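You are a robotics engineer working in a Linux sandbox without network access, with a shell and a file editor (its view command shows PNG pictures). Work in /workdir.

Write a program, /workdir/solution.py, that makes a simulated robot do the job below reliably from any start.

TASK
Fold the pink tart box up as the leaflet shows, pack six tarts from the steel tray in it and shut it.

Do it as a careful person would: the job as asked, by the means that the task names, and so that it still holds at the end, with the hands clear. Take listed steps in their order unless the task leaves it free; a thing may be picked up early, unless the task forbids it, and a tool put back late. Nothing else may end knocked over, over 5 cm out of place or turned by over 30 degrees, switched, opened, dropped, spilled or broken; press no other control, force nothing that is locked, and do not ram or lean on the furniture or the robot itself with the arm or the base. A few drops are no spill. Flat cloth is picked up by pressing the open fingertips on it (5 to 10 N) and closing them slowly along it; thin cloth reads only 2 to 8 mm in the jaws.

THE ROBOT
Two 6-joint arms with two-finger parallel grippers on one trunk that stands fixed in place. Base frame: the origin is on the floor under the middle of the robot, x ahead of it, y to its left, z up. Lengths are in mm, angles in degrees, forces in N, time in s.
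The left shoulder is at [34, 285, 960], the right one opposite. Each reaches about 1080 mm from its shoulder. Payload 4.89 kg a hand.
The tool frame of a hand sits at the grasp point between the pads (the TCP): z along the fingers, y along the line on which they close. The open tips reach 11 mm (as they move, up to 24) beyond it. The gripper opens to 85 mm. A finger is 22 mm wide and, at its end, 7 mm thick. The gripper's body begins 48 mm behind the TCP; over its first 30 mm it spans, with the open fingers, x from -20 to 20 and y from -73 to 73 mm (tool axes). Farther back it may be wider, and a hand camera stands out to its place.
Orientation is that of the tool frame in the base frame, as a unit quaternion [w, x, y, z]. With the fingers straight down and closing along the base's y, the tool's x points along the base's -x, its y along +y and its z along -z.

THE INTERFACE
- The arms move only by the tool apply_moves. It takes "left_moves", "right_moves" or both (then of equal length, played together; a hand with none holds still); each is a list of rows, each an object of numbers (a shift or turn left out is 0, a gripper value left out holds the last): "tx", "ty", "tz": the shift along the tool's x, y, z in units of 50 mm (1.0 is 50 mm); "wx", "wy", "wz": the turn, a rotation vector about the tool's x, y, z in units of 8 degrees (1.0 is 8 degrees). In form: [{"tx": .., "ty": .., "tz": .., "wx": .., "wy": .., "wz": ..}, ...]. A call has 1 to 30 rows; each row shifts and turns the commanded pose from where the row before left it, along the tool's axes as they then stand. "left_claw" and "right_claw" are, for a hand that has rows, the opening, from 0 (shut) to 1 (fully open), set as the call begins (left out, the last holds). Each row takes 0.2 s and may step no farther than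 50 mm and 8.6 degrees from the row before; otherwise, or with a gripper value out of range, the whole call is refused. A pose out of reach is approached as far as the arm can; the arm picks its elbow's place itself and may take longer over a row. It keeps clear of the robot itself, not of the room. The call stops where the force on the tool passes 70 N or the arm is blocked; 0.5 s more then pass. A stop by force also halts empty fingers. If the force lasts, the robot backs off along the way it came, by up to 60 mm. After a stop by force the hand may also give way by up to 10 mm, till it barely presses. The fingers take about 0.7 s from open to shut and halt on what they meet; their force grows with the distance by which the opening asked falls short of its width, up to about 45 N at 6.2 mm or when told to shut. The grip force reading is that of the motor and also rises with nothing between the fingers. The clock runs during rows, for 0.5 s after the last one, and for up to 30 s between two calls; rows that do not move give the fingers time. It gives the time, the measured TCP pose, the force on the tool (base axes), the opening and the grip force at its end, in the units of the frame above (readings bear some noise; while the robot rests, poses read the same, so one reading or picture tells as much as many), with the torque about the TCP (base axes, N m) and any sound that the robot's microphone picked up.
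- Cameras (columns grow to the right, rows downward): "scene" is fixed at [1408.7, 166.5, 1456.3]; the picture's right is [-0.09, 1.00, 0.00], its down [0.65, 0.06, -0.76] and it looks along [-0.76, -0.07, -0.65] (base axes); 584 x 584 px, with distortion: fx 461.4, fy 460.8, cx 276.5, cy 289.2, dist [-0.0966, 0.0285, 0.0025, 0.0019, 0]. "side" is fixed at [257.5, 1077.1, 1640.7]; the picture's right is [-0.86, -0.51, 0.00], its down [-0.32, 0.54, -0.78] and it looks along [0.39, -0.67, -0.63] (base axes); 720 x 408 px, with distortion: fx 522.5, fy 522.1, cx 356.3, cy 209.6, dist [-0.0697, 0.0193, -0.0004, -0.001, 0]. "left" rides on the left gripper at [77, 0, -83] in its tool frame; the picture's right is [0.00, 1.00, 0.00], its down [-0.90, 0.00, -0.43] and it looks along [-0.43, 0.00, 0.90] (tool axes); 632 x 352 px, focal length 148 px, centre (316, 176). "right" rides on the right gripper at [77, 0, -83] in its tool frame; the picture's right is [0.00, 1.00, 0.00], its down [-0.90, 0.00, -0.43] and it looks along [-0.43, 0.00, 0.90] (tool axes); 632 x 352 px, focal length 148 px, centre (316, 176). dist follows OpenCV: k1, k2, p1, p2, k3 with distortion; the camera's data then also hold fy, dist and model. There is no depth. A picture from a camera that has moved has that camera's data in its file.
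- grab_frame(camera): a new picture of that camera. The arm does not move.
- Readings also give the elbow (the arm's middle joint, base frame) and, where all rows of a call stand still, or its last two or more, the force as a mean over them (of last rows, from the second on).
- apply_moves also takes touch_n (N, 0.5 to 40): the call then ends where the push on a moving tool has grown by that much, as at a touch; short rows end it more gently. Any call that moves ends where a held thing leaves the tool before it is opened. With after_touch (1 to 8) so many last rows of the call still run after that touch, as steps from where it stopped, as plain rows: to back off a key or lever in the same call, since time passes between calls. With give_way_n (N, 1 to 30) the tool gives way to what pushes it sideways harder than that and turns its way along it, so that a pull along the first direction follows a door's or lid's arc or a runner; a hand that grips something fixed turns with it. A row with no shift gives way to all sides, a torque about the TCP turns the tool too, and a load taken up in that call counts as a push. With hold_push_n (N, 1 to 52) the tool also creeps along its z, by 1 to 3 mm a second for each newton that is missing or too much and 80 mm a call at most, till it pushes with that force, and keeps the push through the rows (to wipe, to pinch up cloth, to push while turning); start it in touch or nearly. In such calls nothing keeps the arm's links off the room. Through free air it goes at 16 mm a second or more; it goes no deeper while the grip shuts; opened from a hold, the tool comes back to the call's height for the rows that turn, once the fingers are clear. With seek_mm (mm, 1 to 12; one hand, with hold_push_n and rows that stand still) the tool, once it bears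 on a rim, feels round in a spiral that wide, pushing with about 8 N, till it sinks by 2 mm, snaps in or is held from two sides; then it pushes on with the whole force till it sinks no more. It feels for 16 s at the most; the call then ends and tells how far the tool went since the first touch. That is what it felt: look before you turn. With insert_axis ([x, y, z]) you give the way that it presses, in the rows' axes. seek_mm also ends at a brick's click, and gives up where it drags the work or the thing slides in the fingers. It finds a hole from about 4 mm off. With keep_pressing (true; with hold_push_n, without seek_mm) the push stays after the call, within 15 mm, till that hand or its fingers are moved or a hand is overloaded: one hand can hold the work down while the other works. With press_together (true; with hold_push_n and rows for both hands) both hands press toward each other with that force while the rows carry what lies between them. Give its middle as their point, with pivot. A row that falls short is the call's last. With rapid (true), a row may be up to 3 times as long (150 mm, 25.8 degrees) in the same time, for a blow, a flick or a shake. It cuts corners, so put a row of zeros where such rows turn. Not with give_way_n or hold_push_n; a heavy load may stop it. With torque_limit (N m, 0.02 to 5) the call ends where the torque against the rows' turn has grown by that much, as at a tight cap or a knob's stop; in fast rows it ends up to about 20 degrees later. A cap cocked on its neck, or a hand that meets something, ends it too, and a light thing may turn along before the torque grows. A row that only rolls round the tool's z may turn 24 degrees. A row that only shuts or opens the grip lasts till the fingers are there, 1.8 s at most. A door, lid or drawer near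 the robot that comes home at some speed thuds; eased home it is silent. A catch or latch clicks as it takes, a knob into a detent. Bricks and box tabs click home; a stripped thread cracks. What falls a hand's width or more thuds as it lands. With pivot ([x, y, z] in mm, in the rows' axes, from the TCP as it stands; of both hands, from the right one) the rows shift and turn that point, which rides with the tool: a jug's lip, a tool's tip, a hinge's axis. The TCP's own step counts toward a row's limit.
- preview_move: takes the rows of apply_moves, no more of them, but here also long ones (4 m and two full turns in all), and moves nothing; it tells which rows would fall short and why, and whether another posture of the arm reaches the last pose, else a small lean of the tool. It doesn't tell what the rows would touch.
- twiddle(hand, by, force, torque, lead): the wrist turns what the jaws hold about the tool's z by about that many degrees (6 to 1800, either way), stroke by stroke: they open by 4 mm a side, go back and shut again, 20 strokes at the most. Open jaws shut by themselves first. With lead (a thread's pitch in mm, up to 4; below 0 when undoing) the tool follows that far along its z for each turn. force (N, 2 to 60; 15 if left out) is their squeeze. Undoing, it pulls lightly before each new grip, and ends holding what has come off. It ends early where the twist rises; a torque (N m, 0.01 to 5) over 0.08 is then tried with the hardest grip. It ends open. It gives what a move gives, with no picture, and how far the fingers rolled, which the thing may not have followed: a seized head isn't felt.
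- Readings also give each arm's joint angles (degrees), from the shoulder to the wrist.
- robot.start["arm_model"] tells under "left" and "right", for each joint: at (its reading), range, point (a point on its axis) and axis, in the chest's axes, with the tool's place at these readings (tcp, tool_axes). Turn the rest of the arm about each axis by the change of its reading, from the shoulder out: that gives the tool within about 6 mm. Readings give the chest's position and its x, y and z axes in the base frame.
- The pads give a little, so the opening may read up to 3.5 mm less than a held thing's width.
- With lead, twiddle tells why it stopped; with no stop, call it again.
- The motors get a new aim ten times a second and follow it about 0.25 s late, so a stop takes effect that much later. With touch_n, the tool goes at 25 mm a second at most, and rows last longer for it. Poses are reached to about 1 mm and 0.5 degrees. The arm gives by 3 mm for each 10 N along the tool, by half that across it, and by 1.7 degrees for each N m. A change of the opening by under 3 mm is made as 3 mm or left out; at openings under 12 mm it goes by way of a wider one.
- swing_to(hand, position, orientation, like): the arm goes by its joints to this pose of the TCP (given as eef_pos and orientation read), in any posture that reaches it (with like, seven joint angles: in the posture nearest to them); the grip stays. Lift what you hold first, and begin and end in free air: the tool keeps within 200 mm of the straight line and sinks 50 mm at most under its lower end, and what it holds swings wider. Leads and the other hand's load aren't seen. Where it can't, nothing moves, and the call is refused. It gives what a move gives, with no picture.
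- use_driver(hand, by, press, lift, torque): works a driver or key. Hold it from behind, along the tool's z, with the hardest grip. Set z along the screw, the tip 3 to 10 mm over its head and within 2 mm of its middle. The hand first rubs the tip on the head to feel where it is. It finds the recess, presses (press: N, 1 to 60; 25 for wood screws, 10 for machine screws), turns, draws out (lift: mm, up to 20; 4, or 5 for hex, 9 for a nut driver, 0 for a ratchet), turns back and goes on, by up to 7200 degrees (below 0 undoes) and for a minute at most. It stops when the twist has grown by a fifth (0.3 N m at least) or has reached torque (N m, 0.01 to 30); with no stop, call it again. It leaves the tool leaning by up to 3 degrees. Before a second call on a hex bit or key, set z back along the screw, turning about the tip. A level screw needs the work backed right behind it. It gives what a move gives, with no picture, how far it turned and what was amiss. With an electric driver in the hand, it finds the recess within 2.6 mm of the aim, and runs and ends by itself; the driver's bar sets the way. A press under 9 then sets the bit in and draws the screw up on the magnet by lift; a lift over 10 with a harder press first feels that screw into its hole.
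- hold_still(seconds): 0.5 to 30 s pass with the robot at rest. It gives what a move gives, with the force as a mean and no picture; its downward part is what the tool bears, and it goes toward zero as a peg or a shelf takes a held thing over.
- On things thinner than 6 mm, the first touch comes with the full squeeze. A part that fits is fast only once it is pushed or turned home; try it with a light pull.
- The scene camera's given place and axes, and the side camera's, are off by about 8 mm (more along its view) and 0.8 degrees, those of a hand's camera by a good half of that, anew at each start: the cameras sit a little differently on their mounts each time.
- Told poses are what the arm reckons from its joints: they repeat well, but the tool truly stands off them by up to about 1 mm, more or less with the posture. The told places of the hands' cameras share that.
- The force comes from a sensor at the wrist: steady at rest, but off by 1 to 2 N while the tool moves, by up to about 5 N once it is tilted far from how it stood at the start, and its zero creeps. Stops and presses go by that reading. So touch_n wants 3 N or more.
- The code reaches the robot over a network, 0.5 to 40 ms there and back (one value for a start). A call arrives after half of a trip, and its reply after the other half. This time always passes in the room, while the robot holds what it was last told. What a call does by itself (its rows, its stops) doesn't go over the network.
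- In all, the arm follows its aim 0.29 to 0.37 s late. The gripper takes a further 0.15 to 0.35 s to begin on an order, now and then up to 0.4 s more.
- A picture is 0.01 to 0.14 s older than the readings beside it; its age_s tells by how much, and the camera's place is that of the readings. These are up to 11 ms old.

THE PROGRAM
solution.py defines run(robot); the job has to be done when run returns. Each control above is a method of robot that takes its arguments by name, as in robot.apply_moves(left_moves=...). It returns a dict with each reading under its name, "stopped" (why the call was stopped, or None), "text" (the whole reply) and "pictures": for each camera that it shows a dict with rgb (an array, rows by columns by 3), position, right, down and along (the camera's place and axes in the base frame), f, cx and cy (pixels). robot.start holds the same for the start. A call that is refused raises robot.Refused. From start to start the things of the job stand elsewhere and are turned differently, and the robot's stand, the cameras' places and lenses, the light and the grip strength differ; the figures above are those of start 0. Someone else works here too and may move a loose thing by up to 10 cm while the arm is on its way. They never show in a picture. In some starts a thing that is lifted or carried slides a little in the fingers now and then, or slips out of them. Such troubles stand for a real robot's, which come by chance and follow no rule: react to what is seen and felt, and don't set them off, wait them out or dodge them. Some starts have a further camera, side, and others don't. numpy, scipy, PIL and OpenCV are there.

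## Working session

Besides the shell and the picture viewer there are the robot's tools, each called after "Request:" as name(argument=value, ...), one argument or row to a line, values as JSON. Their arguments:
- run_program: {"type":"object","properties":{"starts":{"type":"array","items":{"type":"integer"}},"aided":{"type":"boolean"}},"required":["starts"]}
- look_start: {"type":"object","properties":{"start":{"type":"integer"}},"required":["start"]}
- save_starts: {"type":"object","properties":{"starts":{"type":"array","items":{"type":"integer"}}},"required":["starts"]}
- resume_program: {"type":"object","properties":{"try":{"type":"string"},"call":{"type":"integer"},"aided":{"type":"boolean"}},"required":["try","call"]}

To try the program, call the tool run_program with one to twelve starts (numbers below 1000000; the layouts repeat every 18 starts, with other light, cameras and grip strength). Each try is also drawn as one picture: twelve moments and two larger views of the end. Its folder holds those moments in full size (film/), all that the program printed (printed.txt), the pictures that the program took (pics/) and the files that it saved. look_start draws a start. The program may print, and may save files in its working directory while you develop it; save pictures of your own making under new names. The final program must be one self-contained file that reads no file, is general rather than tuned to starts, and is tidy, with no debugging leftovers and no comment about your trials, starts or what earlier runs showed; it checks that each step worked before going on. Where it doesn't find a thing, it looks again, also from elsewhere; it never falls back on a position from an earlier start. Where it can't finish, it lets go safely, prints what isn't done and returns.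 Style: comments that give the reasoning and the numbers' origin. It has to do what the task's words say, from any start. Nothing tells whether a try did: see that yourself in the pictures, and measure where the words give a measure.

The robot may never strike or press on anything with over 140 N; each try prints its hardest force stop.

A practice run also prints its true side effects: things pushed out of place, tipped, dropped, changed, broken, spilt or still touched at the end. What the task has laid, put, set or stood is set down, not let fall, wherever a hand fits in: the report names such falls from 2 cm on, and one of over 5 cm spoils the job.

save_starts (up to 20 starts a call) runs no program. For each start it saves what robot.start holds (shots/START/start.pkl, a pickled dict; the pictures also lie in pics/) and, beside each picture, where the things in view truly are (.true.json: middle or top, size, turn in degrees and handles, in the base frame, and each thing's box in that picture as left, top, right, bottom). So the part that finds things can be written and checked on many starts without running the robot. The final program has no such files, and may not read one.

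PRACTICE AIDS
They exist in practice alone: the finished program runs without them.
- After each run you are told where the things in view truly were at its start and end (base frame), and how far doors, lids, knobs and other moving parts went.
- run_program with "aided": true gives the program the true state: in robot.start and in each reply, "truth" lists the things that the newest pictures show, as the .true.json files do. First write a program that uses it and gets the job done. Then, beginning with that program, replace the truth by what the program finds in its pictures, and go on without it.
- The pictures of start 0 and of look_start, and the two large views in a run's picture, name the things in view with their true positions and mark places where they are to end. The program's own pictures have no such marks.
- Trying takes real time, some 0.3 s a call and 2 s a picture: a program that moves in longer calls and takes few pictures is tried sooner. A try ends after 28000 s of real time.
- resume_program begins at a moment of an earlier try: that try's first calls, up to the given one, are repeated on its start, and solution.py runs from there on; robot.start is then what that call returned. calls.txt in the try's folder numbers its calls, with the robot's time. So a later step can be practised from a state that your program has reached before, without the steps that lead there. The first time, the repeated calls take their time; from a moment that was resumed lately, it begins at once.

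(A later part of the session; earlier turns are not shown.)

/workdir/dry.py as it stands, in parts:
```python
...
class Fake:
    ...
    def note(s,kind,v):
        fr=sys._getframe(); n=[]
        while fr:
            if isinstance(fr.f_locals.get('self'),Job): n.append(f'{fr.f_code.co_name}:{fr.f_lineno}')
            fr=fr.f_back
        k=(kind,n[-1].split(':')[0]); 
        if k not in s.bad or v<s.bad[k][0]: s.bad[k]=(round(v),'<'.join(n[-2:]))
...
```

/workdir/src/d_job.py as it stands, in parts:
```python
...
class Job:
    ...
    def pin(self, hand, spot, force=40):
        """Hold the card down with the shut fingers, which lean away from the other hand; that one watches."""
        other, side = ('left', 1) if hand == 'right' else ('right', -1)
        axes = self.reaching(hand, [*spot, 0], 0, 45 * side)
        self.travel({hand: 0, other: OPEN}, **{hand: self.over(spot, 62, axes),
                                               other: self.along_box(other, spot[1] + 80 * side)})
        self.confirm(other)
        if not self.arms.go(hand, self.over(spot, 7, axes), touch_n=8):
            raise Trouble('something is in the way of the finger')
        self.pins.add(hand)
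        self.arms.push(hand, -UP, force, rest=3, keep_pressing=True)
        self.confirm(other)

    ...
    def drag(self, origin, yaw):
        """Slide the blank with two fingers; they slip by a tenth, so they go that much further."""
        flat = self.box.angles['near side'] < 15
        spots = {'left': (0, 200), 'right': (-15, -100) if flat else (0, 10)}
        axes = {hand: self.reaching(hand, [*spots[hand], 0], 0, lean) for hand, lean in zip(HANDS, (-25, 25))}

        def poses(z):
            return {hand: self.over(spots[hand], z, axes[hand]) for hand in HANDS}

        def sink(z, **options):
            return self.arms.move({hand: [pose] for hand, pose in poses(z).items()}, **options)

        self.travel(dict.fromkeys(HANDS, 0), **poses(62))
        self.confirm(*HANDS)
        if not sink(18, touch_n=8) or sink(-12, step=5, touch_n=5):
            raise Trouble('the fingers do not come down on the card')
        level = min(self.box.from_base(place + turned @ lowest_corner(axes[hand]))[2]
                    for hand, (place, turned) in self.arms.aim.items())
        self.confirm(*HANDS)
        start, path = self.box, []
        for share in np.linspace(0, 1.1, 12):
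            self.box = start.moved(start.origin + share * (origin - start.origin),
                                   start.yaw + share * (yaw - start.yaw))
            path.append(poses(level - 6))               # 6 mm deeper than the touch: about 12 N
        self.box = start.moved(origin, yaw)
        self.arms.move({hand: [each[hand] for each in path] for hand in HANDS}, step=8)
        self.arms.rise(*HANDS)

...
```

```bash
cd /workdir && sed -n 341,670p src/d_job.py
```

```text
    def fold_sides(self):
        """Picture 2. Sides that stay under 85 degrees would trap the inner wall later."""
        self.bring_to_edge()
        self.pin('right', (0, -50))
        for name, sx in NEAR_FAR:
            self.fold_until(f'{name} side', Crease(self, (sx * SIDE_X, 30), 90 + 90 * sx, SIDE), 180, 85, 30)

    def fold_ear(self, sx, sy):
        """Turn an ear in with one finger and pinch it against its side, which the other one backs.

        The fingers stay upright and low, or the side would give instead of the ear's crease.
        """
        def pose(x, y, z=16):
            return self.at([sx * x, sy * y, z], tilted(-90))

        go = self.arms.go
        self.travel({'left': 0}, left=pose(152, 88, 70))
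        go('left', pose(152, 88), pose(140, 102), pose(124, 114), pose(108, 117), step=25)
        go('left', *[pose(105, 117)] * 3, pose(100, 100), pose(96, 84), pose(86, 60), pose(84, 46), claw=44, step=9)
        go('left', pose(91, 44), claw=26, rest=1)
        go('left', pose(97, 44), claw=13, rest=2)
        go('left', pose(97, 44, 40), pose(97, 44, 100), step=25)

    def fold_ears(self):
        """Picture 3. The pinning finger moves out of the way of the front ears."""
        for end, sy, spot in (('back', 1, (0, -50)), ('front', -1, (0, -112))):
            if end == 'front' or not self.pins:
                self.unpin()
                self.bring_to_edge()
                self.pin('right', spot, 35)
            for name, sx in NEAR_FAR[::-sy]:
                if self.box.angles[f'{name} {end} ear'] < 45:
                    self.fold_ear(sx, sy)
                    self.box.angles[f'{name} {end} ear'] = 90
        self.unpin()
        self.survey(SIDES + EARS)
        self.require(EARS, 45)

    def scoop(self, hand, crease, top):
        """Slip a leaning finger under a panel's overhanging end; its path up to the angle top.

        The panel's edge rides on the finger, which follows the edge's arc so that nothing has to
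        slide, until the two lie flat on each other at 45 degrees. Then the tip pushes on the face.
        """
        side = 1 if hand == 'right' else -1
        axes, offset, length = tilted(0, 45 * side), fingertip(0, 0, 7 * side), crease.length

        # The hand, 40 mm wide, dips below the table's top, so it has to stay beside the table.
        x = min(self.edge_at(crease.point[1] - side * (length + beyond)) for beyond in (0, 110)) - 25

        def pose(d, z):
            return crease.at(d, z, axes, offset, -side * x)

        self.travel({hand: 0}, **{hand: pose(-length - 45, 25)})
        if not self.arms.go(hand, pose(-length - 45, -11), pose(-length - 10, -11), touch_n=8):
            raise Trouble("the finger does not pass the table's edge")
        return [pose(*np.add(crease.face(angle, length), (10.6, -10.6))) for angle in range(0, 45, 9)] + [
            pose(*crease.face(angle, length - 15)) for angle in (*range(45, top, 10), top)]

    def crease_wall_top(self):
        """Break the two creases of the wall's top while the table backs them: the ears don't."""
        self.bring_to_edge()
        self.pin('left', (0, -84))
        crease = Crease(self, (0, -LID_Y), 90, TOP + INNER)

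        def pose(angle):
            return crease.at(*crease.face(angle, 40), tilted(0, 45), fingertip(0, 0, 7), 15)

        # The finger moves to the middle, clear of the ear, before it goes over.
        self.arms.go('right', *self.scoop('right', crease, 55), *map(pose, (55, 75, 95, 115, 130, 140)),
                     step=12, rest=2)
        self.arms.go('right', *map(pose, (120, 100, 80, 60)), self.at([-15, -200, 40], tilted(0, 45)), step=20)
        self.unpin()
        self.box.angles.update({'front wall': 0, 'wall top': 67})
        self.survey(['wall top'])
        self.require(['wall top'], 50)

    def roll_front_wall(self):
        """Pictures 4 to 6: raise the front wall, roll the inner wall over the ears, lock it."""
        arms = self.arms
        self.bring_to_edge()
        self.pin('left', (0, 40))

        def outer(y, z, lean, width):
            """The inner face of the finger that stays outside the box, at its tip."""
            return self.at([0, y, z], tilted(0, lean), fingertip(width, 0, -width / 2))

        def astride(z):
            return self.at([0, FRONT_Y, z], tilted())

        arms.go('right', *self.scoop('right', Crease(self, (0, -WALL_Y), 90, WALL + 2), 65),
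                outer(-97, 35, 62, 0), outer(-84, 42, 62, 0), step=10)
        # One finger holds the wall while the other opens over the inner wall and bears it down.
        arms.go('right', outer(-88, 36, 62, 22), claw=22, rest=1)
        arms.go('right', outer(-81, 42, 62, 44), claw=44, rest=2)
        rolled = arms.go('right', *(outer(-78, z, lean, 44) for z, lean in (
            (43, 50), (43, 35), (43, 20), (42, 8), (39, 0))), step=10, touch_n=12)
        if not (rolled and arms.go('right', outer(-78, 37, 0, 32), outer(-78, 7, 0, 32), claw=32, step=5, touch_n=15)):
            raise Trouble('the inner wall has caught on something')
        # A low pinch drives the tabs over the floor into their slots.
        arms.go('right', outer(-78, 7, 0, 24), claw=24, rest=2)
        arms.go('right', astride(7), claw=16, step=5, rest=3)
        arms.go('right', astride(7), claw=0, rest=5)
        pinched = arms.width('right')
        arms.go('right', *[astride(7)] * 4, astride(70), claw=30, step=20)
        if not 5 < pinched < 10.5:
            raise Trouble(f'the front wall is {pinched} mm thick')
        arms.go('right', astride(58), claw=0, rest=3)
        arms.push('right', -UP, 12, rest=3)
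        arms.rise('right')
        self.unpin()
        self.box.angles.update(dict.fromkeys([*SIDES, *FRONT, 'inner wall'], 90))
        self.survey(['front wall'])
        self.require(['front wall'], 80)
        self.box.angles['front wall'] = 90

    def crease_lid(self):
        """The folds of picture 8, made while the table backs the lid.

        The wings must pass inside the sides. The flap must stay short of square: its spring
        against the front wall is what keeps the lid down.
        """
        self.bring_to_edge()
        self.pin('right', (0, 147))
        for name, sx in NEAR_FAR:
            self.fold_until(f'{name} wing', Crease(self, (sx * LID_X, 225), 90 + 90 * sx, WING), 180, 85, 230)
        self.fold_until('flap', Crease(self, (0, FLAP_Y), -90, FLAP), 135, 58, 230)
        self.unpin()

    def raise_lid(self):
        """Picture 7: stand the back wall and the lid up; then set the box wholly on the table."""
        arms = self.arms
        self.bring_to_edge()

        def astride(z):
            return self.at([-20, FRONT_Y, z], rot('y', -lean) @ DOWN)

        lean = arms.lean_needed('right', self.box.to_base([-20, FRONT_Y, 90]), DOWN, (0, -1, 0))
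        self.travel({'right': 26, 'left': 0}, right=astride(65), left=self.at([-85, 320, 100], tilted(0, -45)))
        self.confirm('right')
        if not arms.go('right', astride(25), touch_n=6):
            raise Trouble('the fingers do not get astride the front wall')
        arms.go('right', astride(25), claw=0, rest=4)
        if not 4 < arms.width('right') < 11:
            raise Trouble('the fingers have missed the front wall')
        path = self.scoop('left', Crease(self, (0, WALL_Y), -90, WALL + LID), 98)
        arms.go('left', *path, step=18, rest=5)
        arms.go('left', *path[:2:-1], self.at([-85, 360, 90], tilted(0, -45)), step=25)
        self.box = self.box.moved(*self.place_at_edge(SIDE_X + 8, [(SIDE_X, WALL_Y + 10)], 60))
        if not arms.go('right', astride(25), touch_n=8):
            raise Trouble('something is in the way of the box')
        arms.go('right', *[astride(25)] * 3, astride(100), claw=26)
        self.box.angles['back wall'] = 36
        self.survey(BACK)
        self.require(['back wall'], 22)

    # ------------------------------------------------------------------ packing

    def free_yaw(self, tart, others):
        """The turn of the jaws, near the diagonal, that keeps them clear of walls and other tarts."""
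        def clearance(yaw):
            def corners(spread):
                return [self.box.from_base(tart) + rot('z', yaw) @ (x, y, 0)
                        for x in (-11, 0, 11) for y in (-spread, spread)]

            # Beside a tart the fingers spread 35 mm to each side, at the height of the walls 48.
            inside = [min(SIDE_X - 1 - abs(x), y - FRONT_Y - 4, WALL_Y - y) for x, y, _ in corners(48)]
            gaps = inside if self.in_box(tart) else [-8 - gap for gap in inside]
            return min(gaps + [apart(corner, self.box.from_base(other)) - TART
                               for corner in corners(35) for other in others])

        return max(range(-45, 91, 15), key=lambda yaw: min(clearance(yaw), 1) - abs(yaw - 45) / 100)

    def carry(self, tart, others, slot):
        """Take a tart by its rim and set it down in a slot, never higher than it has to go."""
        arms, box, yaw = self.arms, self.box, self.free_yaw(tart, others)
        target = box.to_base([*slot, CARD + 1])
        # The tart stays level only if the hand keeps one lean, about its closing line.
        lean = max(arms.lean_needed('right', point + 90 * UP, axes, -axes[:, 1]) for point, axes in (
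            (tart, box.axes @ tilted(yaw)), (target, box.axes @ tilted(45))))

        def pose(foot, z, yaw=45):
            """The jaws round a tart whose foot is z above a point, their lowest corner 6 mm higher."""
            axes = box.axes @ tilted(yaw) @ rot('y', -lean)
            return foot + (z + 6 + 11 * sind(lean)) * UP - axes @ fingertip(TART_GRIP), axes

        def seen(point, span, complaint):
            tarts = find_tarts(self.view('right'), point, span)
            if not tarts:
                raise Trouble(complaint)
            return min(tarts, key=lambda other: apart(other, point))

        def slid():
            """How far the tart has slid in the jaws."""
            place, axes = arms.pose('right')
            top = place + axes @ fingertip(TART_GRIP) + (TART_TOP - 6 - 11 * sind(lean)) * UP
            return seen(top, 11, 'the tart has slipped out of the fingers') - top

        def set_down(foot, yaw=45):
            arms.go('right', pose(foot, 0, yaw), step=8, on_loss=slid)
            arms.go('right', *[pose(foot, 0, yaw)] * 3, pose(foot, 27, yaw), pose(foot, 72, yaw), claw=52, step=25)

        self.travel({'right': 56}, right=pose(tart - TART_TOP * UP, 52, yaw))
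        foot = seen(tart, 25, 'the tart is no longer there') - TART_TOP * UP
        arms.go('right', pose(foot, 25, yaw))
        if not arms.go('right', pose(foot, 0, yaw), touch_n=4):
            raise Trouble('the fingers have met something beside the tart')
        arms.go('right', pose(foot, 0, yaw), claw=TART_GRIP, rest=3)
        arms.go('right', pose(foot, 26, yaw), step=13, on_loss=slid)
        slid()
        if not self.in_box(tart):
            gate = box.to_base([slot[0], -112, CARD])
            z = 28 if box.from_base(tart)[1] < -112 else 60     # from beside the box, over its walls
            arms.go('right', pose(foot, z, yaw), pose(gate, z), step=30, on_loss=slid)
            try:
                self.confirm('right')
            except Trouble:
                arms.go('right', pose(foot, z, yaw), step=30, on_loss=slid)
                set_down(foot, yaw)
                raise
            arms.go('right', pose(gate, 60), pose(box.to_base([slot[0], -25, CARD]), 60), step=30, on_loss=slid)
        arms.go('right', pose(target, 27), step=20, on_loss=slid)
        target = target - slid()
        arms.go('right', pose(target, 24), on_loss=slid)
        set_down(target)

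    def pack(self):
        """Fill the slots one by one; a tart that has come down elsewhere in the box is put right first."""
        for _ in range(2 * len(SLOTS)):
            view, = self.views_from(right=self.along_box('right', -50))
            if not self.measure([view]):
                raise Trouble('the box is not to be seen')
            packed = list(filter(self.in_box, find_tarts(view, self.box.to_base([0, 0, CARD + 1 + TART_TOP]), 125)))
            spots = [self.box.from_base(tart) for tart in packed]
            # The lid's wings and flap need 10 mm along the sides and the front wall.
            if len(spots) == len(SLOTS) and all(abs(x) < 66 and y > -34 for x, y, _ in spots):
                return
            offsets = [min(apart(spot, slot) for slot in SLOTS) for spot in spots]
            if max(offsets, default=0) > 5:
                stray = np.argmax(offsets)
                tart, spot = packed.pop(stray), spots.pop(stray)
                slots = sorted(SLOTS, key=lambda slot: apart(slot, spot))
            else:
                self.survey_tarts(len(SLOTS) - len(packed))
                if not self.tarts:
                    raise Trouble('no tart is to be seen')
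                tart, slots = max(self.tarts, key=lambda tart: apart(tart, self.arms.shoulders['right'])), SLOTS
            free = [slot for slot in slots if all(apart(slot, spot) > 2 * TART for spot in spots)]
            if not free:
                raise Trouble('no place in the box is free')
            self.carry(tart, [other for other in packed + self.tarts if apart(other, tart) > TART], free[0])
        raise Trouble('the tarts do not stay in their places')

    def shut(self):
        """Picture 9: the left hand swings the lid over, the right one steadies the box and tucks."""
        arms = self.arms

        def on_lid(angle, distance=118):
            """The left fingertip on the lid's outside; the back wall comes home first."""
            wall = np.interp(angle, [0, 60, 100, 150, 180], [0, 60, 88, 89, 90])
            return self.at([0, WALL_Y + WALL * cosd(wall) + distance * cosd(angle) + sind(angle),
                            1 + WALL * sind(wall) + distance * sind(angle) - cosd(angle)],
                           tilted(0, -45), fingertip(0, 0, -7))

        def ahead(y, z):
            return self.at([0, y, z], tilted(0, 40), fingertip(0, 0, 7))

        self.travel(dict.fromkeys(HANDS, 0), left=self.at([0, 310, 70], tilted(0, -45)), right=ahead(-100, 62))
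        self.confirm('right')
        arms.move({'left': [on_lid(16)], 'right': [ahead(-92, 35), ahead(-78, 35)]})
        arms.go('left', *map(on_lid, range(25, 101, 10)), step=15)
        # The finger slides down the lid to leave room for the other hand.
        arms.go('left', *map(on_lid, range(105, 156, 10), (118, 110, 98, 86, 76, 70)), step=10)
        arms.go('right', ahead(-100, 45), ahead(-100, 84), ahead(-80, 86), step=15)
        arms.go('right', ahead(-72, 83), ahead(-65, 79), ahead(-59, 77), step=4)
        arms.move({'left': [on_lid(161, 70), on_lid(166, 70)], 'right': [ahead(-61, 66), ahead(-63, 66)]}, step=4)
        arms.go('right', ahead(-85, 70), ahead(-120, 100), step=10)
        arms.go('left', on_lid(178, 70), step=3, touch_n=25)
        arms.push('left', -UP, 12, rest=3)
        arms.rise('left', by=110)
        self.box.angles.update({'back wall': 90, 'lid': 90, 'flap': 90})
        self.travel(left=self.at([0, 360, 170], tilted(0, -45)))
        self.survey(BACK)
        self.require(BACK, 82)


# Each step: what it does, its method, and the creases to measure afresh after it has gone wrong.
STEPS = (('find the blank', Job.find_things, None),
         ("bring the blank to the table's edge", Job.get_ready, ()),
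         ('fold the sides up', Job.fold_sides, SIDES + EARS),
         ('fold the ears in', Job.fold_ears, SIDES + EARS),
         ("crease the front wall's top", Job.crease_wall_top, FRONT),
         ('roll the front wall over the ears and lock it', Job.roll_front_wall, FRONT),
         ("fold the lid's wings and flap", Job.crease_lid, LID_FLAPS),
         ('raise the back wall', Job.raise_lid, BACK),
         ('pack the six tarts', Job.pack, ()),
         ('shut the lid', Job.shut, BACK))


def attempt(job, step, creases, tries=5):
    """Do a step; after a mishap let go, look again and repeat it. Whether it got done."""
    for number in range(tries):
        try:
            if number and creases is not None:
                job.survey(creases)
            step(job)
            return True
        except (Trouble, job.robot.Refused) as trouble:
            print(f'Trouble: {trouble}.')
            try:
                job.let_go()
            except (Trouble, job.robot.Refused):
                break
    return False


def run(robot):
    job = Job(robot)
    for number, (_, step, creases) in enumerate(STEPS):
        if not attempt(job, step, creases):
            print('Not done: ' + '; '.join(what for what, *_ in STEPS[number:]) + '.')
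            return
    print('The box is folded, packed with six tarts and shut.')
```

```bash
cd /workdir && cat mk.py dev.py dry.py dry_patch.py rp.py
```

```text
#!/usr/bin/env python3
# mk.py [final] | [resume RUN STEP] [until STEP]
import sys,glob,pickle
a=sys.argv[1:]; src=''.join(open(f).read() for f in sorted(glob.glob('/workdir/src/*.py')))
if 'final' not in a:
    res=''; until=a[a.index('until')+1] if 'until' in a else ''
    if 'resume' in a:
        k=a.index('resume'); d=glob.glob(f'/workdir/runs/{a[k+1]}*')[0]; f=glob.glob(f'{d}/**/state_{a[k+2]}.pkl',recursive=True)[0]
        res=open(f,'rb').read(); import pickletools
        print('resume try',d.split('/')[-1],'call',[x[1] for x in pickletools.genops(res) if x[0].name.startswith('BININT')][0]); res=res.hex()
    src+=open('/workdir/dev.py').read()+f'\nRESUME={res!r}\nUNTIL={until!r}\nCHEAT={"cheat" in a}\nTRIES={1 if "once" in a else 2 if "twice" in a else 5}\n'
    if 'extra' in a: src+=open('/workdir/e.py').read()
compile(src,'solution.py','exec'); open('/workdir/solution.py','w').write(src)


# ================================================================= dev wrapper (not in the final file)
import pickle, time, sys, traceback
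np.set_printoptions(precision=1, suppress=True, linewidth=200)
TN = {'left side': 'near side', 'right side': 'far side', 'left lid wing': 'near wing', 'right lid wing': 'far wing', 'lid flap': 'flap',
      'left front ear': 'near front ear', 'right front ear': 'far front ear', 'left back ear': 'near back ear', 'right back ear': 'far back ear'}
def short(n): return {'front wall': 'FW', 'lid': 'lid', 'flap': 'flap'}.get(n) or ''.join(w[0] for w in n.split())
class Dev:
    truth = {}; seen = {}; box = None; n = 0; job = None; tarts = []; fresh = {}; views = []; fmax = 0
def where(k=1):
    fr = sys._getframe(); names = []
    while fr:
        if isinstance(fr.f_locals.get('self'), Job) and fr.f_lineno < DEVLINE: names.append(f'{fr.f_code.co_name}:{fr.f_lineno}')
        fr = fr.f_back
    return '<'.join([n for n in names if not n.startswith(('travel', 'views_from'))][:k])
def D(*a): print(re.sub(r'  +', ' ', ' '.join(map(str, a))), file=open('detail.txt', 'a'))
def P(*a): print(re.sub(r'  +', ' ', ' '.join(map(str, a)))); D(*a)
DEVLINE = sys._getframe().f_lineno - 25
_call = Arms.call
def call(self, control, **a):
    _call(self, control, **a); Dev.n += 1; r = self.now
    if control == 'grab_frame':
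        if Dev.last != 'grab_frame': Dev.fresh = {}
        Dev.tarts = [t for t in r.get('truth', []) if t['name'] == 'tart']; Dev.views.append(Dev.n)
    Dev.last = control
    for t in r.get('truth', []):
        n = t['name'].replace('pink tart box ', ''); n = TN.get(n, n)
        if 'now' in t: Dev.truth[n] = Dev.fresh[n] = t['now']
        if n == 'pink tart box': Dev.box = t
    msg = r['text'].split('clock')[0].strip()
    heard = [l for l in r['text'].splitlines() if 'heard' in l]
    if control == 'apply_moves':
        hs = [h for h in HANDS if h + '_moves' in a]; b = Dev.job.box
        ch = {k: round(v) for k, v in Dev.truth.items() if abs(Dev.seen.get(k, 0) - v) > 1.5}; Dev.seen.update(ch)
        line = f"#{Dev.n} {r['clock']} {where()} " + ' '.join(
            f"{h[0]}{b.from_base(self.pose(h)[0] + 24 * self.pose(h)[1][:, 2]).round()}F{(self.force(h) @ b.axes).round()}w{self.width(h):.0f}" for h in hs).replace('.', '') \
            + (f" g{r['right_gripper_force']}" if 'carry' in where() else '') + (' STOP' if r['stopped'] else '') + ' ' + ' '.join(f'{short(k)}={v}' for k, v in ch.items())
        D(line, msg[:100], *heard)
        if (msg and 'as much as was asked' not in msg and 'held thing' not in msg) or any('click' not in l for l in heard): print('!!', line[:100], '|', msg[:140], *heard)
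Dev.last = ''; Arms.call = call
_fit = fit_box
def fit_box(*a, **k):
    out = _fit(*a, **k); Dev.share = out[1]; Dev.fitted = out[0]; return out
def dump(self, views, creases, kind):
    pickle.dump((self.box.__dict__, self.mounts, creases, [(n, v.open) for n, v in zip(Dev.views[-len(views):], views)], dict(Dev.truth), Dev.box), open(f'{kind}{Dev.n:03d}.pkl', 'wb'))
_vi = View.__init__
def vi(self, hand, picture, mounts, jaws_open=True): _vi(self, hand, picture, mounts, jaws_open); self.open = jaws_open
View.__init__ = vi
_measure = Job.measure
def measure(self, views, creases=()):
    t = time.time(); prior = self.box; dump(self, views, creases, 'm'); ok = _measure(self, views, creases)
    b = Dev.fitted; s = f"  see#{Dev.n} q{Dev.share:.2f} {time.time() - t:.0f}s"; odd = Dev.share < 0.8
    if Dev.box:
        e = b.origin - [*Dev.box['centre'][:2], 740]; s += f" err{e} {b.yaw - Dev.box['yaw']:.1f}"; odd |= self.mounts is not None and (np.hypot(*e[:2]) > 3 or abs(b.yaw - Dev.box['yaw']) > 1)
    else: s += f" at{b.origin} {b.yaw:.1f}"
    odd |= b.distance(prior) > 20 or any(abs(b.angles[k] - Dev.fresh[k]) > (30 if k in EARS else 7) for k in creases if k in Dev.fresh)
    (P if odd else D)(s, *[f"{short(k)}={b.angles[k]:.0f}" + (f"/{Dev.truth[k]:.0f}" + ('' if k in Dev.fresh else '?') if k in Dev.truth else '') for k in creases])
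    return ok
Job.measure = measure
_confirm = Job.confirm
def confirm(self, *hands):
    F = self.fit; self.fit = lambda box, views: (dump(self, views, (), 'c'), F(box, views))[1]
    try: _confirm(self, *hands)
    except Trouble:
        if not (CHEAT and Dev.box and apart(Dev.box['centre'], self.box.origin) < 10): raise
        P('  CHEAT confirm')
    finally:
        del self.fit; d = Dev.fitted.distance(self.box)
        (P if Dev.share < 0.72 or d > (4.5 if self.mounts else 15) else D)(f'  confirm#{Dev.n} {where()} q{Dev.share:.2f} d{d:.1f}')
Job.confirm = confirm
_ft = find_tarts
def find_tarts(view, middle, span):
    out = _ft(view, middle, span); T = [t['centre'] for t in Dev.tarts]
    D(f'  tarts#{Dev.n} span{span} n{len(out)}', *[(t - min(T, key=lambda c: apart(c, t))).round(1) if T else t.round() for t in out]); return out
def run(robot):
    steps = list(STEPS); names = [s[1].__name__ for s in STEPS]
    if RESUME:
        Dev.n, name, state = pickle.loads(bytes.fromhex(RESUME)); steps = steps[names.index(name):]; robot.start.setdefault('arm_model', state.pop('model'))
    job = Dev.job = Job(robot)
    if RESUME:
        bd = state.pop('box'); bd['angles'] = {**job.box.angles, **bd['angles']}; job.box.__dict__.update(bd); aim = state.pop('aim'); job.arms.aim.update({h: aim[h] for h in state['pins']}); job.__dict__.update(state)
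    def noisy(step):
        def f(job):
            try: step(job)
            except Trouble as e:
                P(f'TROUBLE #{Dev.n}', e, *[f'{f.name}:{f.lineno}' for f in traceback.extract_tb(e.__traceback__)][1:3]); raise
        return f
    for what, step, creases in steps:
        name = step.__name__
        pickle.dump((Dev.n, name, {**{k: v for k, v in job.__dict__.items() if k not in ('robot', 'arms', 'box')}, 'box': job.box.__dict__, 'aim': job.arms.aim, 'model': robot.start['arm_model']}), open(f'state_{name}.pkl', 'wb'))
        D(f'== {name} #{Dev.n} t={job.arms.now["clock"]}', job.box.origin, round(job.box.yaw, 1))
        if name == UNTIL: break
        if not attempt(job, noisy(step), creases, TRIES): P('GAVE UP', name); break
    P('end clicks', job.arms.clicks, *[f'{short(k)}={v:.0f}' for k, v in job.box.angles.items() if k in BACK + LID_FLAPS])
# kinematic dry run of all layouts: reach, joint limits, arm-arm gap, leaflet gap
import glob,sys,geo,kin,warnings; warnings.simplefilter('ignore')
exec(compile(''.join(open(f).read() for f in sorted(glob.glob('/workdir/src/*.py'))),'all','exec'))
np.set_printoptions(precision=0,suppress=True,linewidth=200)
EDGE={0:539,1:586,2:536,3:583,4:633,5:536,6:578,7:581,8:534,9:584,10:581,11:490,12:581,13:486,14:633,15:630,16:586,17:533}
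LIM=np.array([[-170,170],[-95,112],[2,164],[-66,273],[-170,170],[-175,175]])
class Fake:
    def __init__(s,i):
        s.i=i; s.start=geo.start(i); a=Arms(s); s.p={h:a.pose(h) for h in HANDS}; s.w={h:85 for h in HANDS}; s.bad={}; s.t=0; s.calls=0; s.pics=0
    def note(s,kind,v):
        fr=sys._getframe(); n=[]
        while fr:
            if isinstance(fr.f_locals.get('self'),Job): n.append(f'{fr.f_code.co_name}:{fr.f_lineno}')
            fr=fr.f_back
        k=(kind,n[-1].split(':')[0]); 
        if k not in s.bad or v<s.bad[k][0]: s.bad[k]=(round(v),'<'.join(n[-2:]))
    def grab_frame(s,camera): s.pics+=1; return {'pictures':s.start['pictures'],'text':'','stopped':None}
    def hold_still(s,seconds): s.t+=seconds; return {'text':'','stopped':None}
    def apply_moves(s,**a):
        hs=[h for h in HANDS if h+'_moves' in a]; stop=None; s.calls+=1; s.t+=.5
        assert len({len(a[h+'_moves']) for h in hs})==1 and 1<=len(a[hs[0]+'_moves'])<=30
        for h in HANDS:
            if h+'_claw' in a: assert h in hs and 0<=a[h+'_claw']<=1; s.w[h]=a[h+'_claw']*85
        for k in range(len(a[hs[0]+'_moves'])):
            s.t+=.2
            for h in hs:
                r=a[h+'_moves'][k]; p,R=s.p[h]; t=np.array([r['tx'],r['ty'],r['tz']])*50; w=np.array([r['wx'],r['wy'],r['wz']])*8
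                assert np.linalg.norm(t)<=50 and np.linalg.norm(w)<=8.6
                p,R=s.p[h]=p+R@t,R@Rotation.from_rotvec(w,degrees=True).as_matrix()
                tip=p+R@lowest_corner(R)
                if 'touch_n' in a and tip[2]<741 and tip[0]>EDGE[s.i]: stop='touch'
                sl,K,q=kin.ik(h,p,R); q[3]=(q[3]+90)%360-90
                if not sl>=4: s.note(h[0]+' reach',sl if sl==sl else -999)
                m=np.minimum(q-LIM[:,0],LIM[:,1]-q)[[0,1,3,4,5]].min()
                if m<8 or q[2]>156 or q[4]<15: s.note(h[0]+' joint',min(m,164-q[2],q[4]))
            if stop: break
            S=[kin.spheres(h,*s.p[h],s.w[h]) for h in HANDS]; g=kin.gap(*S)[0]
            if g<6: s.note('gap',g)
            for sp in S:   # leaflet: foot 365 from the table edge, leaning back 30 degrees, 260 high
                low=sp[sp[:,2]-sp[:,3]<1000]; d=((EDGE[s.i]+365-low[:,0])*cosd(30)+(low[:,2]-740)*sind(30)-low[:,3])[abs(low[:,1]-s.ly)<215+low[:,3]]
                if len(d) and d.min()<20: s.note('leaflet',d.min())
        o={'stopped':stop,'text':''}
        for h in HANDS:
            q=Rotation.from_matrix(s.p[h][1]).as_quat(); o.update({h+'_eef_pos':s.p[h][0],h+'_orientation':[q[3],*q[:3]],h+'_contact_force':[0,0,0],h+'_gripper_width':max(8.1,s.w[h])})
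        return o
REST={'side':89,'ear':45,'wall top':66,'front wall':90,'wing':91,'flap':70,'back wall':50,'lid':8}
exec(open('dry_patch.py').read())
for i in map(int,sys.argv[1:]) if sys.argv[1:] else range(18):
    T=geo.truth(i); b=T['pink tart box']; rb=Fake(i); rb.ly=b['centre'][1]-40; job=Job(rb); patch(job,T,i); out=''
    for _,fn,_ in STEPS:
        st=fn.__name__
        try: fn(job)
        except Trouble as e: out+=f' TROUBLE {st} {e}'; break
        if st in('fold_sides','pack'): out+=f' {job.box.origin[:2]}'
    print(i,out,round(rb.t),'s',rb.calls,rb.pics,*[f'\n    {k[0]} {v[0]} {v[1]}' for k,v in rb.bad.items()])
def patch(job,T,i):
    b=T['pink tart box']; true=Box([*b['centre'][:2],740],b['yaw']); tarts=[np.array([*t['centre'][:2],760.5]) for t in T['tart']]; G=globals()
    G['search_box']=lambda box,*a:true
    G['fit_box']=lambda box,*a,**k:(box,1)
    G['search_creases']=lambda box,*a:box
    G['find_table_edge']=lambda *a:np.array([0,EDGE[i]])
    G['find_tarts']=lambda v,m,span:[m] if span<12 else [t for t in tarts if apart(t,m)<span]
    G['View']=lambda *a:None
    c=job.carry
    def carry(tart,others,slot):
        c(tart,others,slot); k=int(np.argmin([apart(t,tart) for t in tarts])); tarts[k]=job.box.to_base([*slot,20])
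    job.carry=carry
# rp.py RUN [calls...] [draw]: replay Job.measure offline
from dv import *
for f in sorted(glob.glob('/workdir/src/[cd]*.py')): exec(compile(open(f).read(),f,'exec'))
def short(n): return ''.join(w[0] for w in n.split()) if n not in ('lid', 'flap') else n
def pics(d):
    calls=[int(l.split()[0]) for l in open(d+'/calls.txt') if 'grab_frame' in l]
    fs=[f for f in sorted(glob.glob(d+'/pics/*.png')) if not f.split('/')[-1].startswith('000')]
    return dict(zip(calls[::-1],fs[::-1]))
def load(d,n):
    bd,mounts,creases,locked,truth,tb=pickle.load(open(f'{d}/m{n:03d}.pkl','rb'))
    j=Job.__new__(Job); j.box=Box([0,0,0],0); bd['angles']={**j.box.angles,**bd['angles']}; j.box.__dict__.update(bd); j.mounts=mounts; j.locked=locked
    return j,view(pics(d)[n],mounts),creases,truth,tb
if __name__=='__main__':
    d=glob.glob(f'runs/{sys.argv[1]}*')[0]; ns=[int(a) for a in sys.argv[2:] if a.isdigit()] or [int(f[-7:-4]) for f in sorted(glob.glob(d+'/m*.pkl'))]
    extra=[k for a in sys.argv[2:] for k in PANELS if short(k)==a]; ims=[]
    for n in ns:
        j,v,creases,truth,tb=load(d,n); creases=list(creases)+extra; q=[]; F=j.fit
        j.fit=lambda *a:(q.append(F(*a)),q[-1])[1]
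        try: j.measure([v],creases)
        except Trouble: print('FAIL',end=' ')
        b=q[-1][0]
        print(n,f'q{q[-1][1]:.2f}',(b.origin[:2]-tb['centre'][:2]).round(1) if tb else '',round(b.yaw-tb['yaw'],1) if tb else '',*[f"{short(k)}={a:.0f}/{truth.get(k,999):.0f}" for k,a in b.angles.items() if abs(a)>3 or abs(truth.get(k,0))>3])
        ims.append(draw(v,b,Edges(v,b,1.5),3)[:800,400:1500] if 'big' in sys.argv else draw(v,b,Edges(v,b,1.5))[:600,200:1064])
    if 'draw' in sys.argv: sheet(ims,min(2,len(ims)))
```

View /workdir/v/leaflet.png

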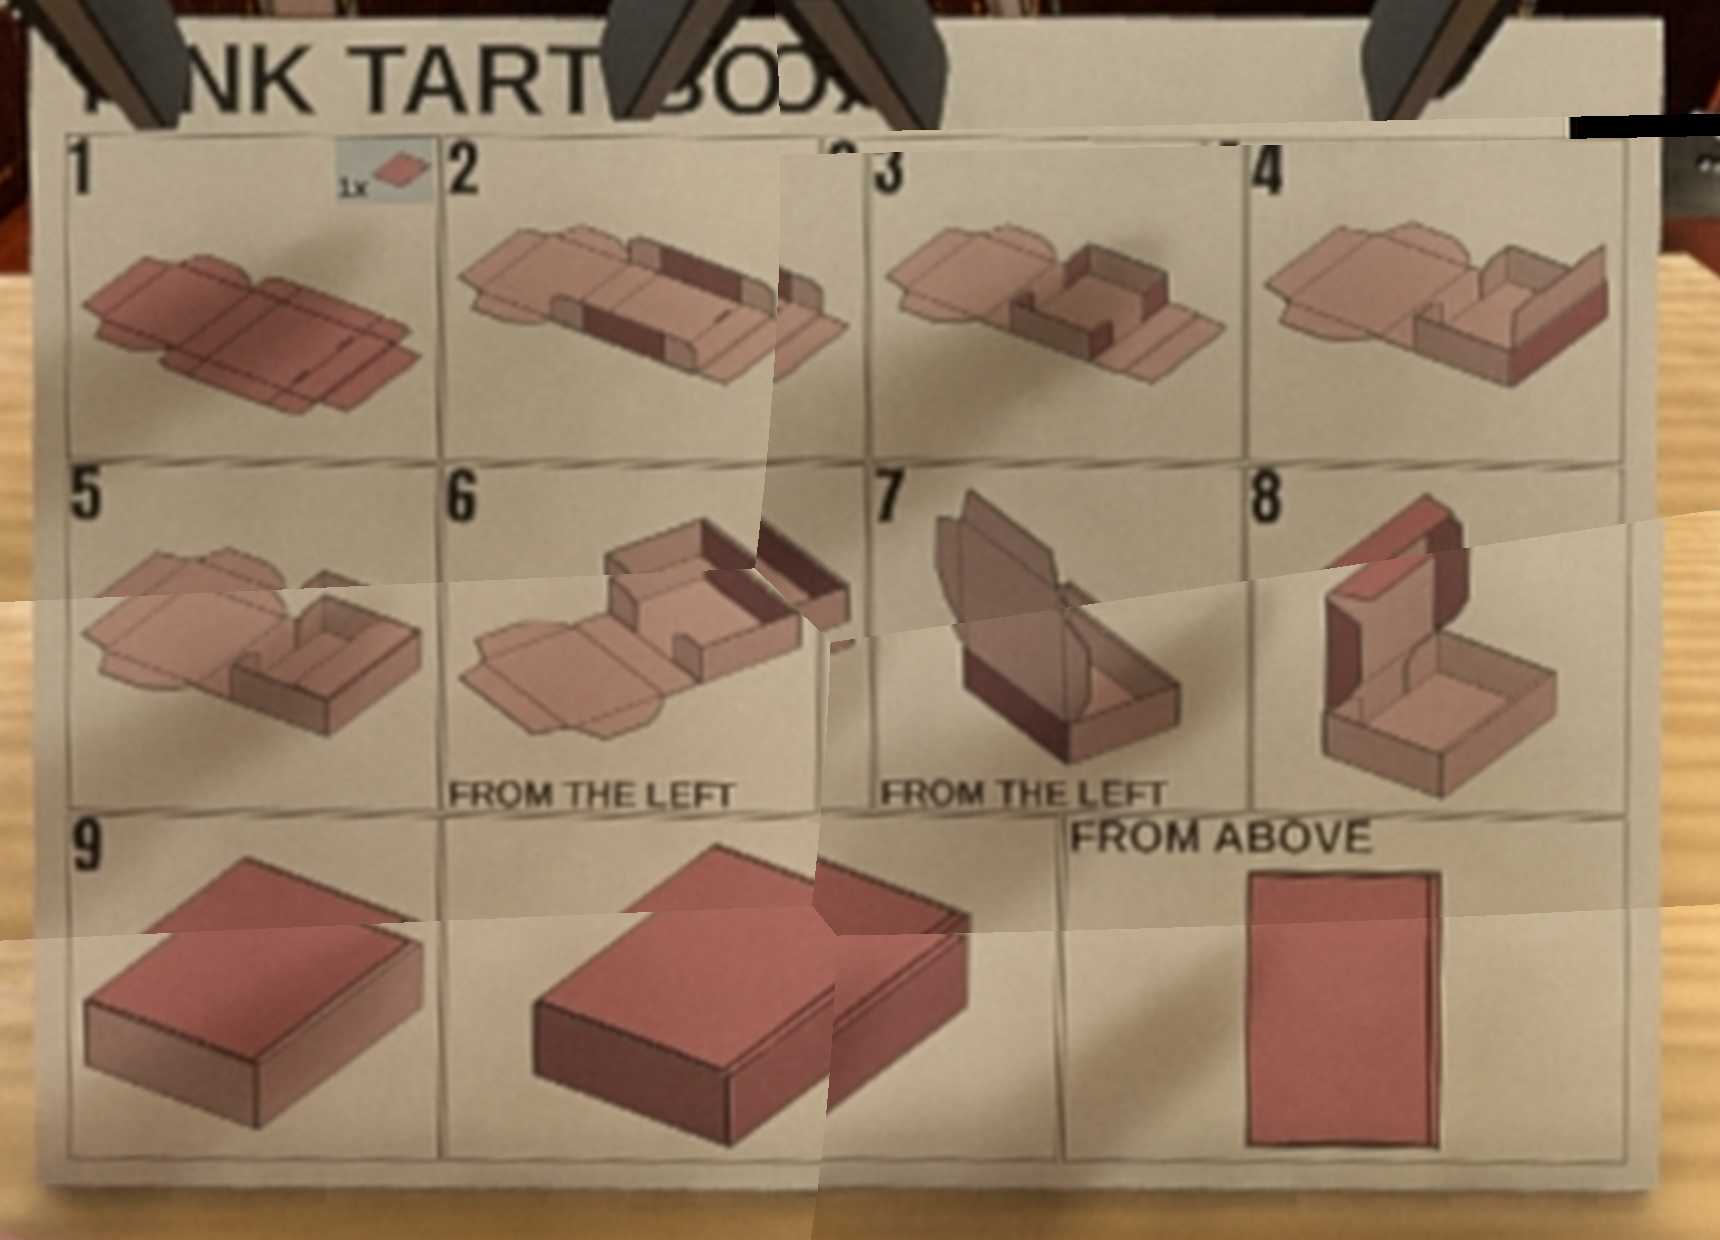

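```bash
cd /workdir && sed -i 's/axes = self.reaching(hand, \[\*spot, 0\], 0, 45 \* side)/axes = self.reaching(hand, [*spot, 62], 0, 45 * side)/; s/self.reaching(hand, \[\*spots\[hand\], 0\], 0, lean)/self.reaching(hand, [*spots[hand], 62], 0, lean)/' src/d_job.py && time python3 dry.py 4 15 14 11 13 7; cat kin.py | head -60
```

```text
4  [693. 290.] [742. 190.] 450 s 232 79 
    r reach -18 pin:712<crease_lid:1008 
    r reach -13 travel:616<raise_lid:1023
15  [690. 170.] [739.  80.] 453 s 232 79 
    r reach -1 bring_to_edge:782<get_ready:805
14  [693. 130.] [742.  60.] 454 s 231 79
11  [550. 130.] [599.  60.] 455 s 232 79
13  [546. 130.] [595.  60.] 452 s 232 79
7  [641. 130.] [690.  60.] 452 s 231 79
import numpy as np, pickle
from scipy.spatial.transform import Rotation as Rot
S=pickle.load(open('/workdir/shots/9/start.pkl','rb')); M=S['arm_model']
Z=np.array([0,0,1.])
def ik(h,p,R):
    """returns slack (mm), points, joint angles (approx)"""
    sg=1 if h=='left' else -1
    base=np.array([60,420.*sg,960]); P5=p-242.2*R[:,2]; d=P5-base
    rr=np.hypot(*d[:2]); a=np.arctan2(d[1],d[0])+sg*np.arcsin(133.3/rr)
    e=np.array([np.cos(a),np.sin(a),0]); n=np.array([-e[1],e[0],0])
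    a5=np.cross(R[:,2],n); a5/=np.linalg.norm(a5)   # outward for a tool that points down
    P4=P5-100*a5; W=P4+sg*133.3*n
    v=W-base; D=np.linalg.norm(v); slack=817-D
    Dc=min(D,816.9); al=np.arccos((425**2+Dc**2-392**2)/(2*425*Dc)); el=np.arctan2(v[2],v@e)
    E=base+425*(np.cos(el+al)*e+np.sin(el+al)*Z)
    q2=90-np.degrees(el+al); f=(W-E)/np.linalg.norm(W-E); fe=np.degrees(np.arctan2(f[2],f@e)); q3=np.degrees(el+al)-fe
    q4=90+np.degrees(np.arctan2(a5[2],a5@e))-fe
    q5=np.degrees(np.arccos(-sg*n@R[:,2]))
    x0=-a5; q6=np.degrees(np.arctan2(np.cross(x0,R[:,0])@R[:,2],x0@R[:,0]))
    return slack,dict(base=base,E=E,W=W,P4=P4,P5=P5,n=n*sg,a5=a5),np.array([-sg*np.degrees(a),q2,q3,q4,q5,q6])
def spheres(h,p,R,w=0):
    s,K,q=ik(h,p,R); out=[]
    def cap(a,b,r,tag):
        for t in np.linspace(0,1,max(2,int(np.linalg.norm(b-a)/(r*.5))+1)): out.append((*(a+(b-a)*t),r,tag))
    T=lambda *v:p+R@np.array(v,float)
    for sy in(-1,1):
        for x in (-4,4): cap(T(x,sy*(w/2+3.5),19),T(x,sy*(w/2+5),-14),7,0)
        cap(T(0,sy*(w/2+12),-20),T(0,sy*52,-62),15,1)
    cap(T(0,0,-66),T(0,0,-66.1),24,1); cap(T(0,0,-100),T(0,0,-150),39,2); cap(T(0,0,-150),T(0,0,-262),42,3)
    cap(T(45,0,-105),T(75,0,-98),20,2); cap(T(75,-12,-98),T(75,12,-98),20,2); cap(T(-35,0,-100),T(-35,0,-110),20,2)
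    cap(K['P5'],K['P4']-K['a5']*18,42,4); cap(K['P4'],K['W']+K['n']*12,44,4); cap(K['W'],K['E'],48,5)
    return np.array(out)
def gap(a,b):
    d=np.linalg.norm(a[:,None,:3]-b[None,:,:3],axis=2)-a[:,None,3]-b[None,:,3]; i,j=np.unravel_index(d.argmin(),d.shape)
    return d.min(),int(a[i,4]),int(b[j,4])
if __name__=='__main__':
    for h in('left','right'):
        p=np.array(S[h+'_eef_pos']); q=S[h+'_orientation']; R=Rot.from_quat([*q[1:],q[0]]).as_matrix()
        s,K,qq=ik(h,p,R); print(s,K,qq.round(1),S[h+'_joint angles'])
real	0m16.091s
user	0m16.057s
sys	0m0.115s
```

```bash
cd /workdir && cat src/*.py > /tmp/all.py && sed -n '616p;712p;782p;1008p;1023p' /tmp/all.py && cat > /tmp/p.py <<'EOF'
import re
s=open('/workdir/dry.py').read()
s=s.replace("if not sl>=4: s.note(h[0]+' reach',sl if sl==sl else -999)","if not sl>=4: s.note(h[0]+' reach',sl if sl==sl else -999); 'V' in os.environ and print(s.calls,k,h,round(sl),p,R[:,2]*100)")
s=s.replace("import glob,sys","import os,glob,sys")
open('/workdir/dry.py','w').write(s)
EOF
python3 /tmp/p.py; V=1 python3 dry.py 4 15
```

```text
        self.arms.travel(goals, self.box.origin[2] + 115, claws)
        if not self.arms.go(hand, self.over(spot, 7, axes), touch_n=8):
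            self.drag(*self.place_at_edge(-EDGE_X, [(154, 133), (100, 188)], 130))
        self.pin('right', (0, 147))
        self.travel({'right': 26, 'left': 0}, right=astride(65), left=self.at([-85, 320, 100], tilted(0, -45)))
98 2 right -3 [695. 247. 872.] [ -8.  11. -99.]
98 3 right -9 [695. 263. 870.] [-11.  17. -98.]
98 4 right -12 [696. 279. 869.] [-14.  24. -96.]
98 5 right -14 [697. 295. 867.] [-15.  30. -94.]
98 6 right -15 [698. 311. 866.] [-16.  37. -92.]
98 7 right -14 [699. 328. 864.] [-16.  43. -89.]
98 8 right -13 [699. 344. 863.] [-15.  50. -86.]
98 9 right -11 [700. 360. 861.] [-13.  55. -82.]
98 10 right -10 [701. 376. 860.] [-10.  61. -79.]
98 11 right -10 [702. 392. 858.] [ -7.  66. -75.]
98 12 right -11 [703. 408. 857.] [ -3.  70. -71.]
98 13 right -13 [703. 424. 855.] [  2.  74. -68.]
98 14 right -14 [703. 424. 824.] [  2.  74. -68.]
98 15 right -14 [703. 424. 824.] [  2.  74. -68.]
99 0 right -15 [703. 424. 796.] [  2.  74. -68.]
99 1 right -18 [703. 424. 769.] [  2.  74. -68.]
100 0 right -18 [703. 424. 769.] [  2.  74. -68.]
100 1 right -18 [703. 424. 769.] [  2.  74. -68.]
100 2 right -18 [703. 424. 769.] [  2.  74. -68.]
100 3 right -18 [703. 424. 769.] [  2.  74. -68.]
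128 0 right -16 [703. 424. 784.] [  2.  74. -68.]
128 1 right -15 [703. 424. 799.] [  2.  74. -68.]
128 2 right -14 [703. 424. 814.] [  2.  74. -68.]
128 3 right -14 [703. 424. 829.] [  2.  74. -68.]
129 0 right -13 [703. 424. 855.] [  2.  74. -68.]
129 1 right -5 [701. 408. 855.] [  2.  69. -72.]
129 2 right 2 [699. 392. 855.] [  2.  64. -76.]
4  [693. 290.] [742. 190.] 450 s 232 79 
    r reach -18 pin:712<crease_lid:1008 
    r reach -13 travel:616<raise_lid:1023
2 7 right -1 [849. 105. 855.] [-11.  42. -90.]
2 8 right 3 [849. 105. 827.] [-11.  42. -90.]
2 9 right 3 [849. 105. 827.] [-11.  42. -90.]
15  [690. 170.] [739.  80.] 453 s 232 79 
    r reach -1 bring_to_edge:782<get_ready:805
```

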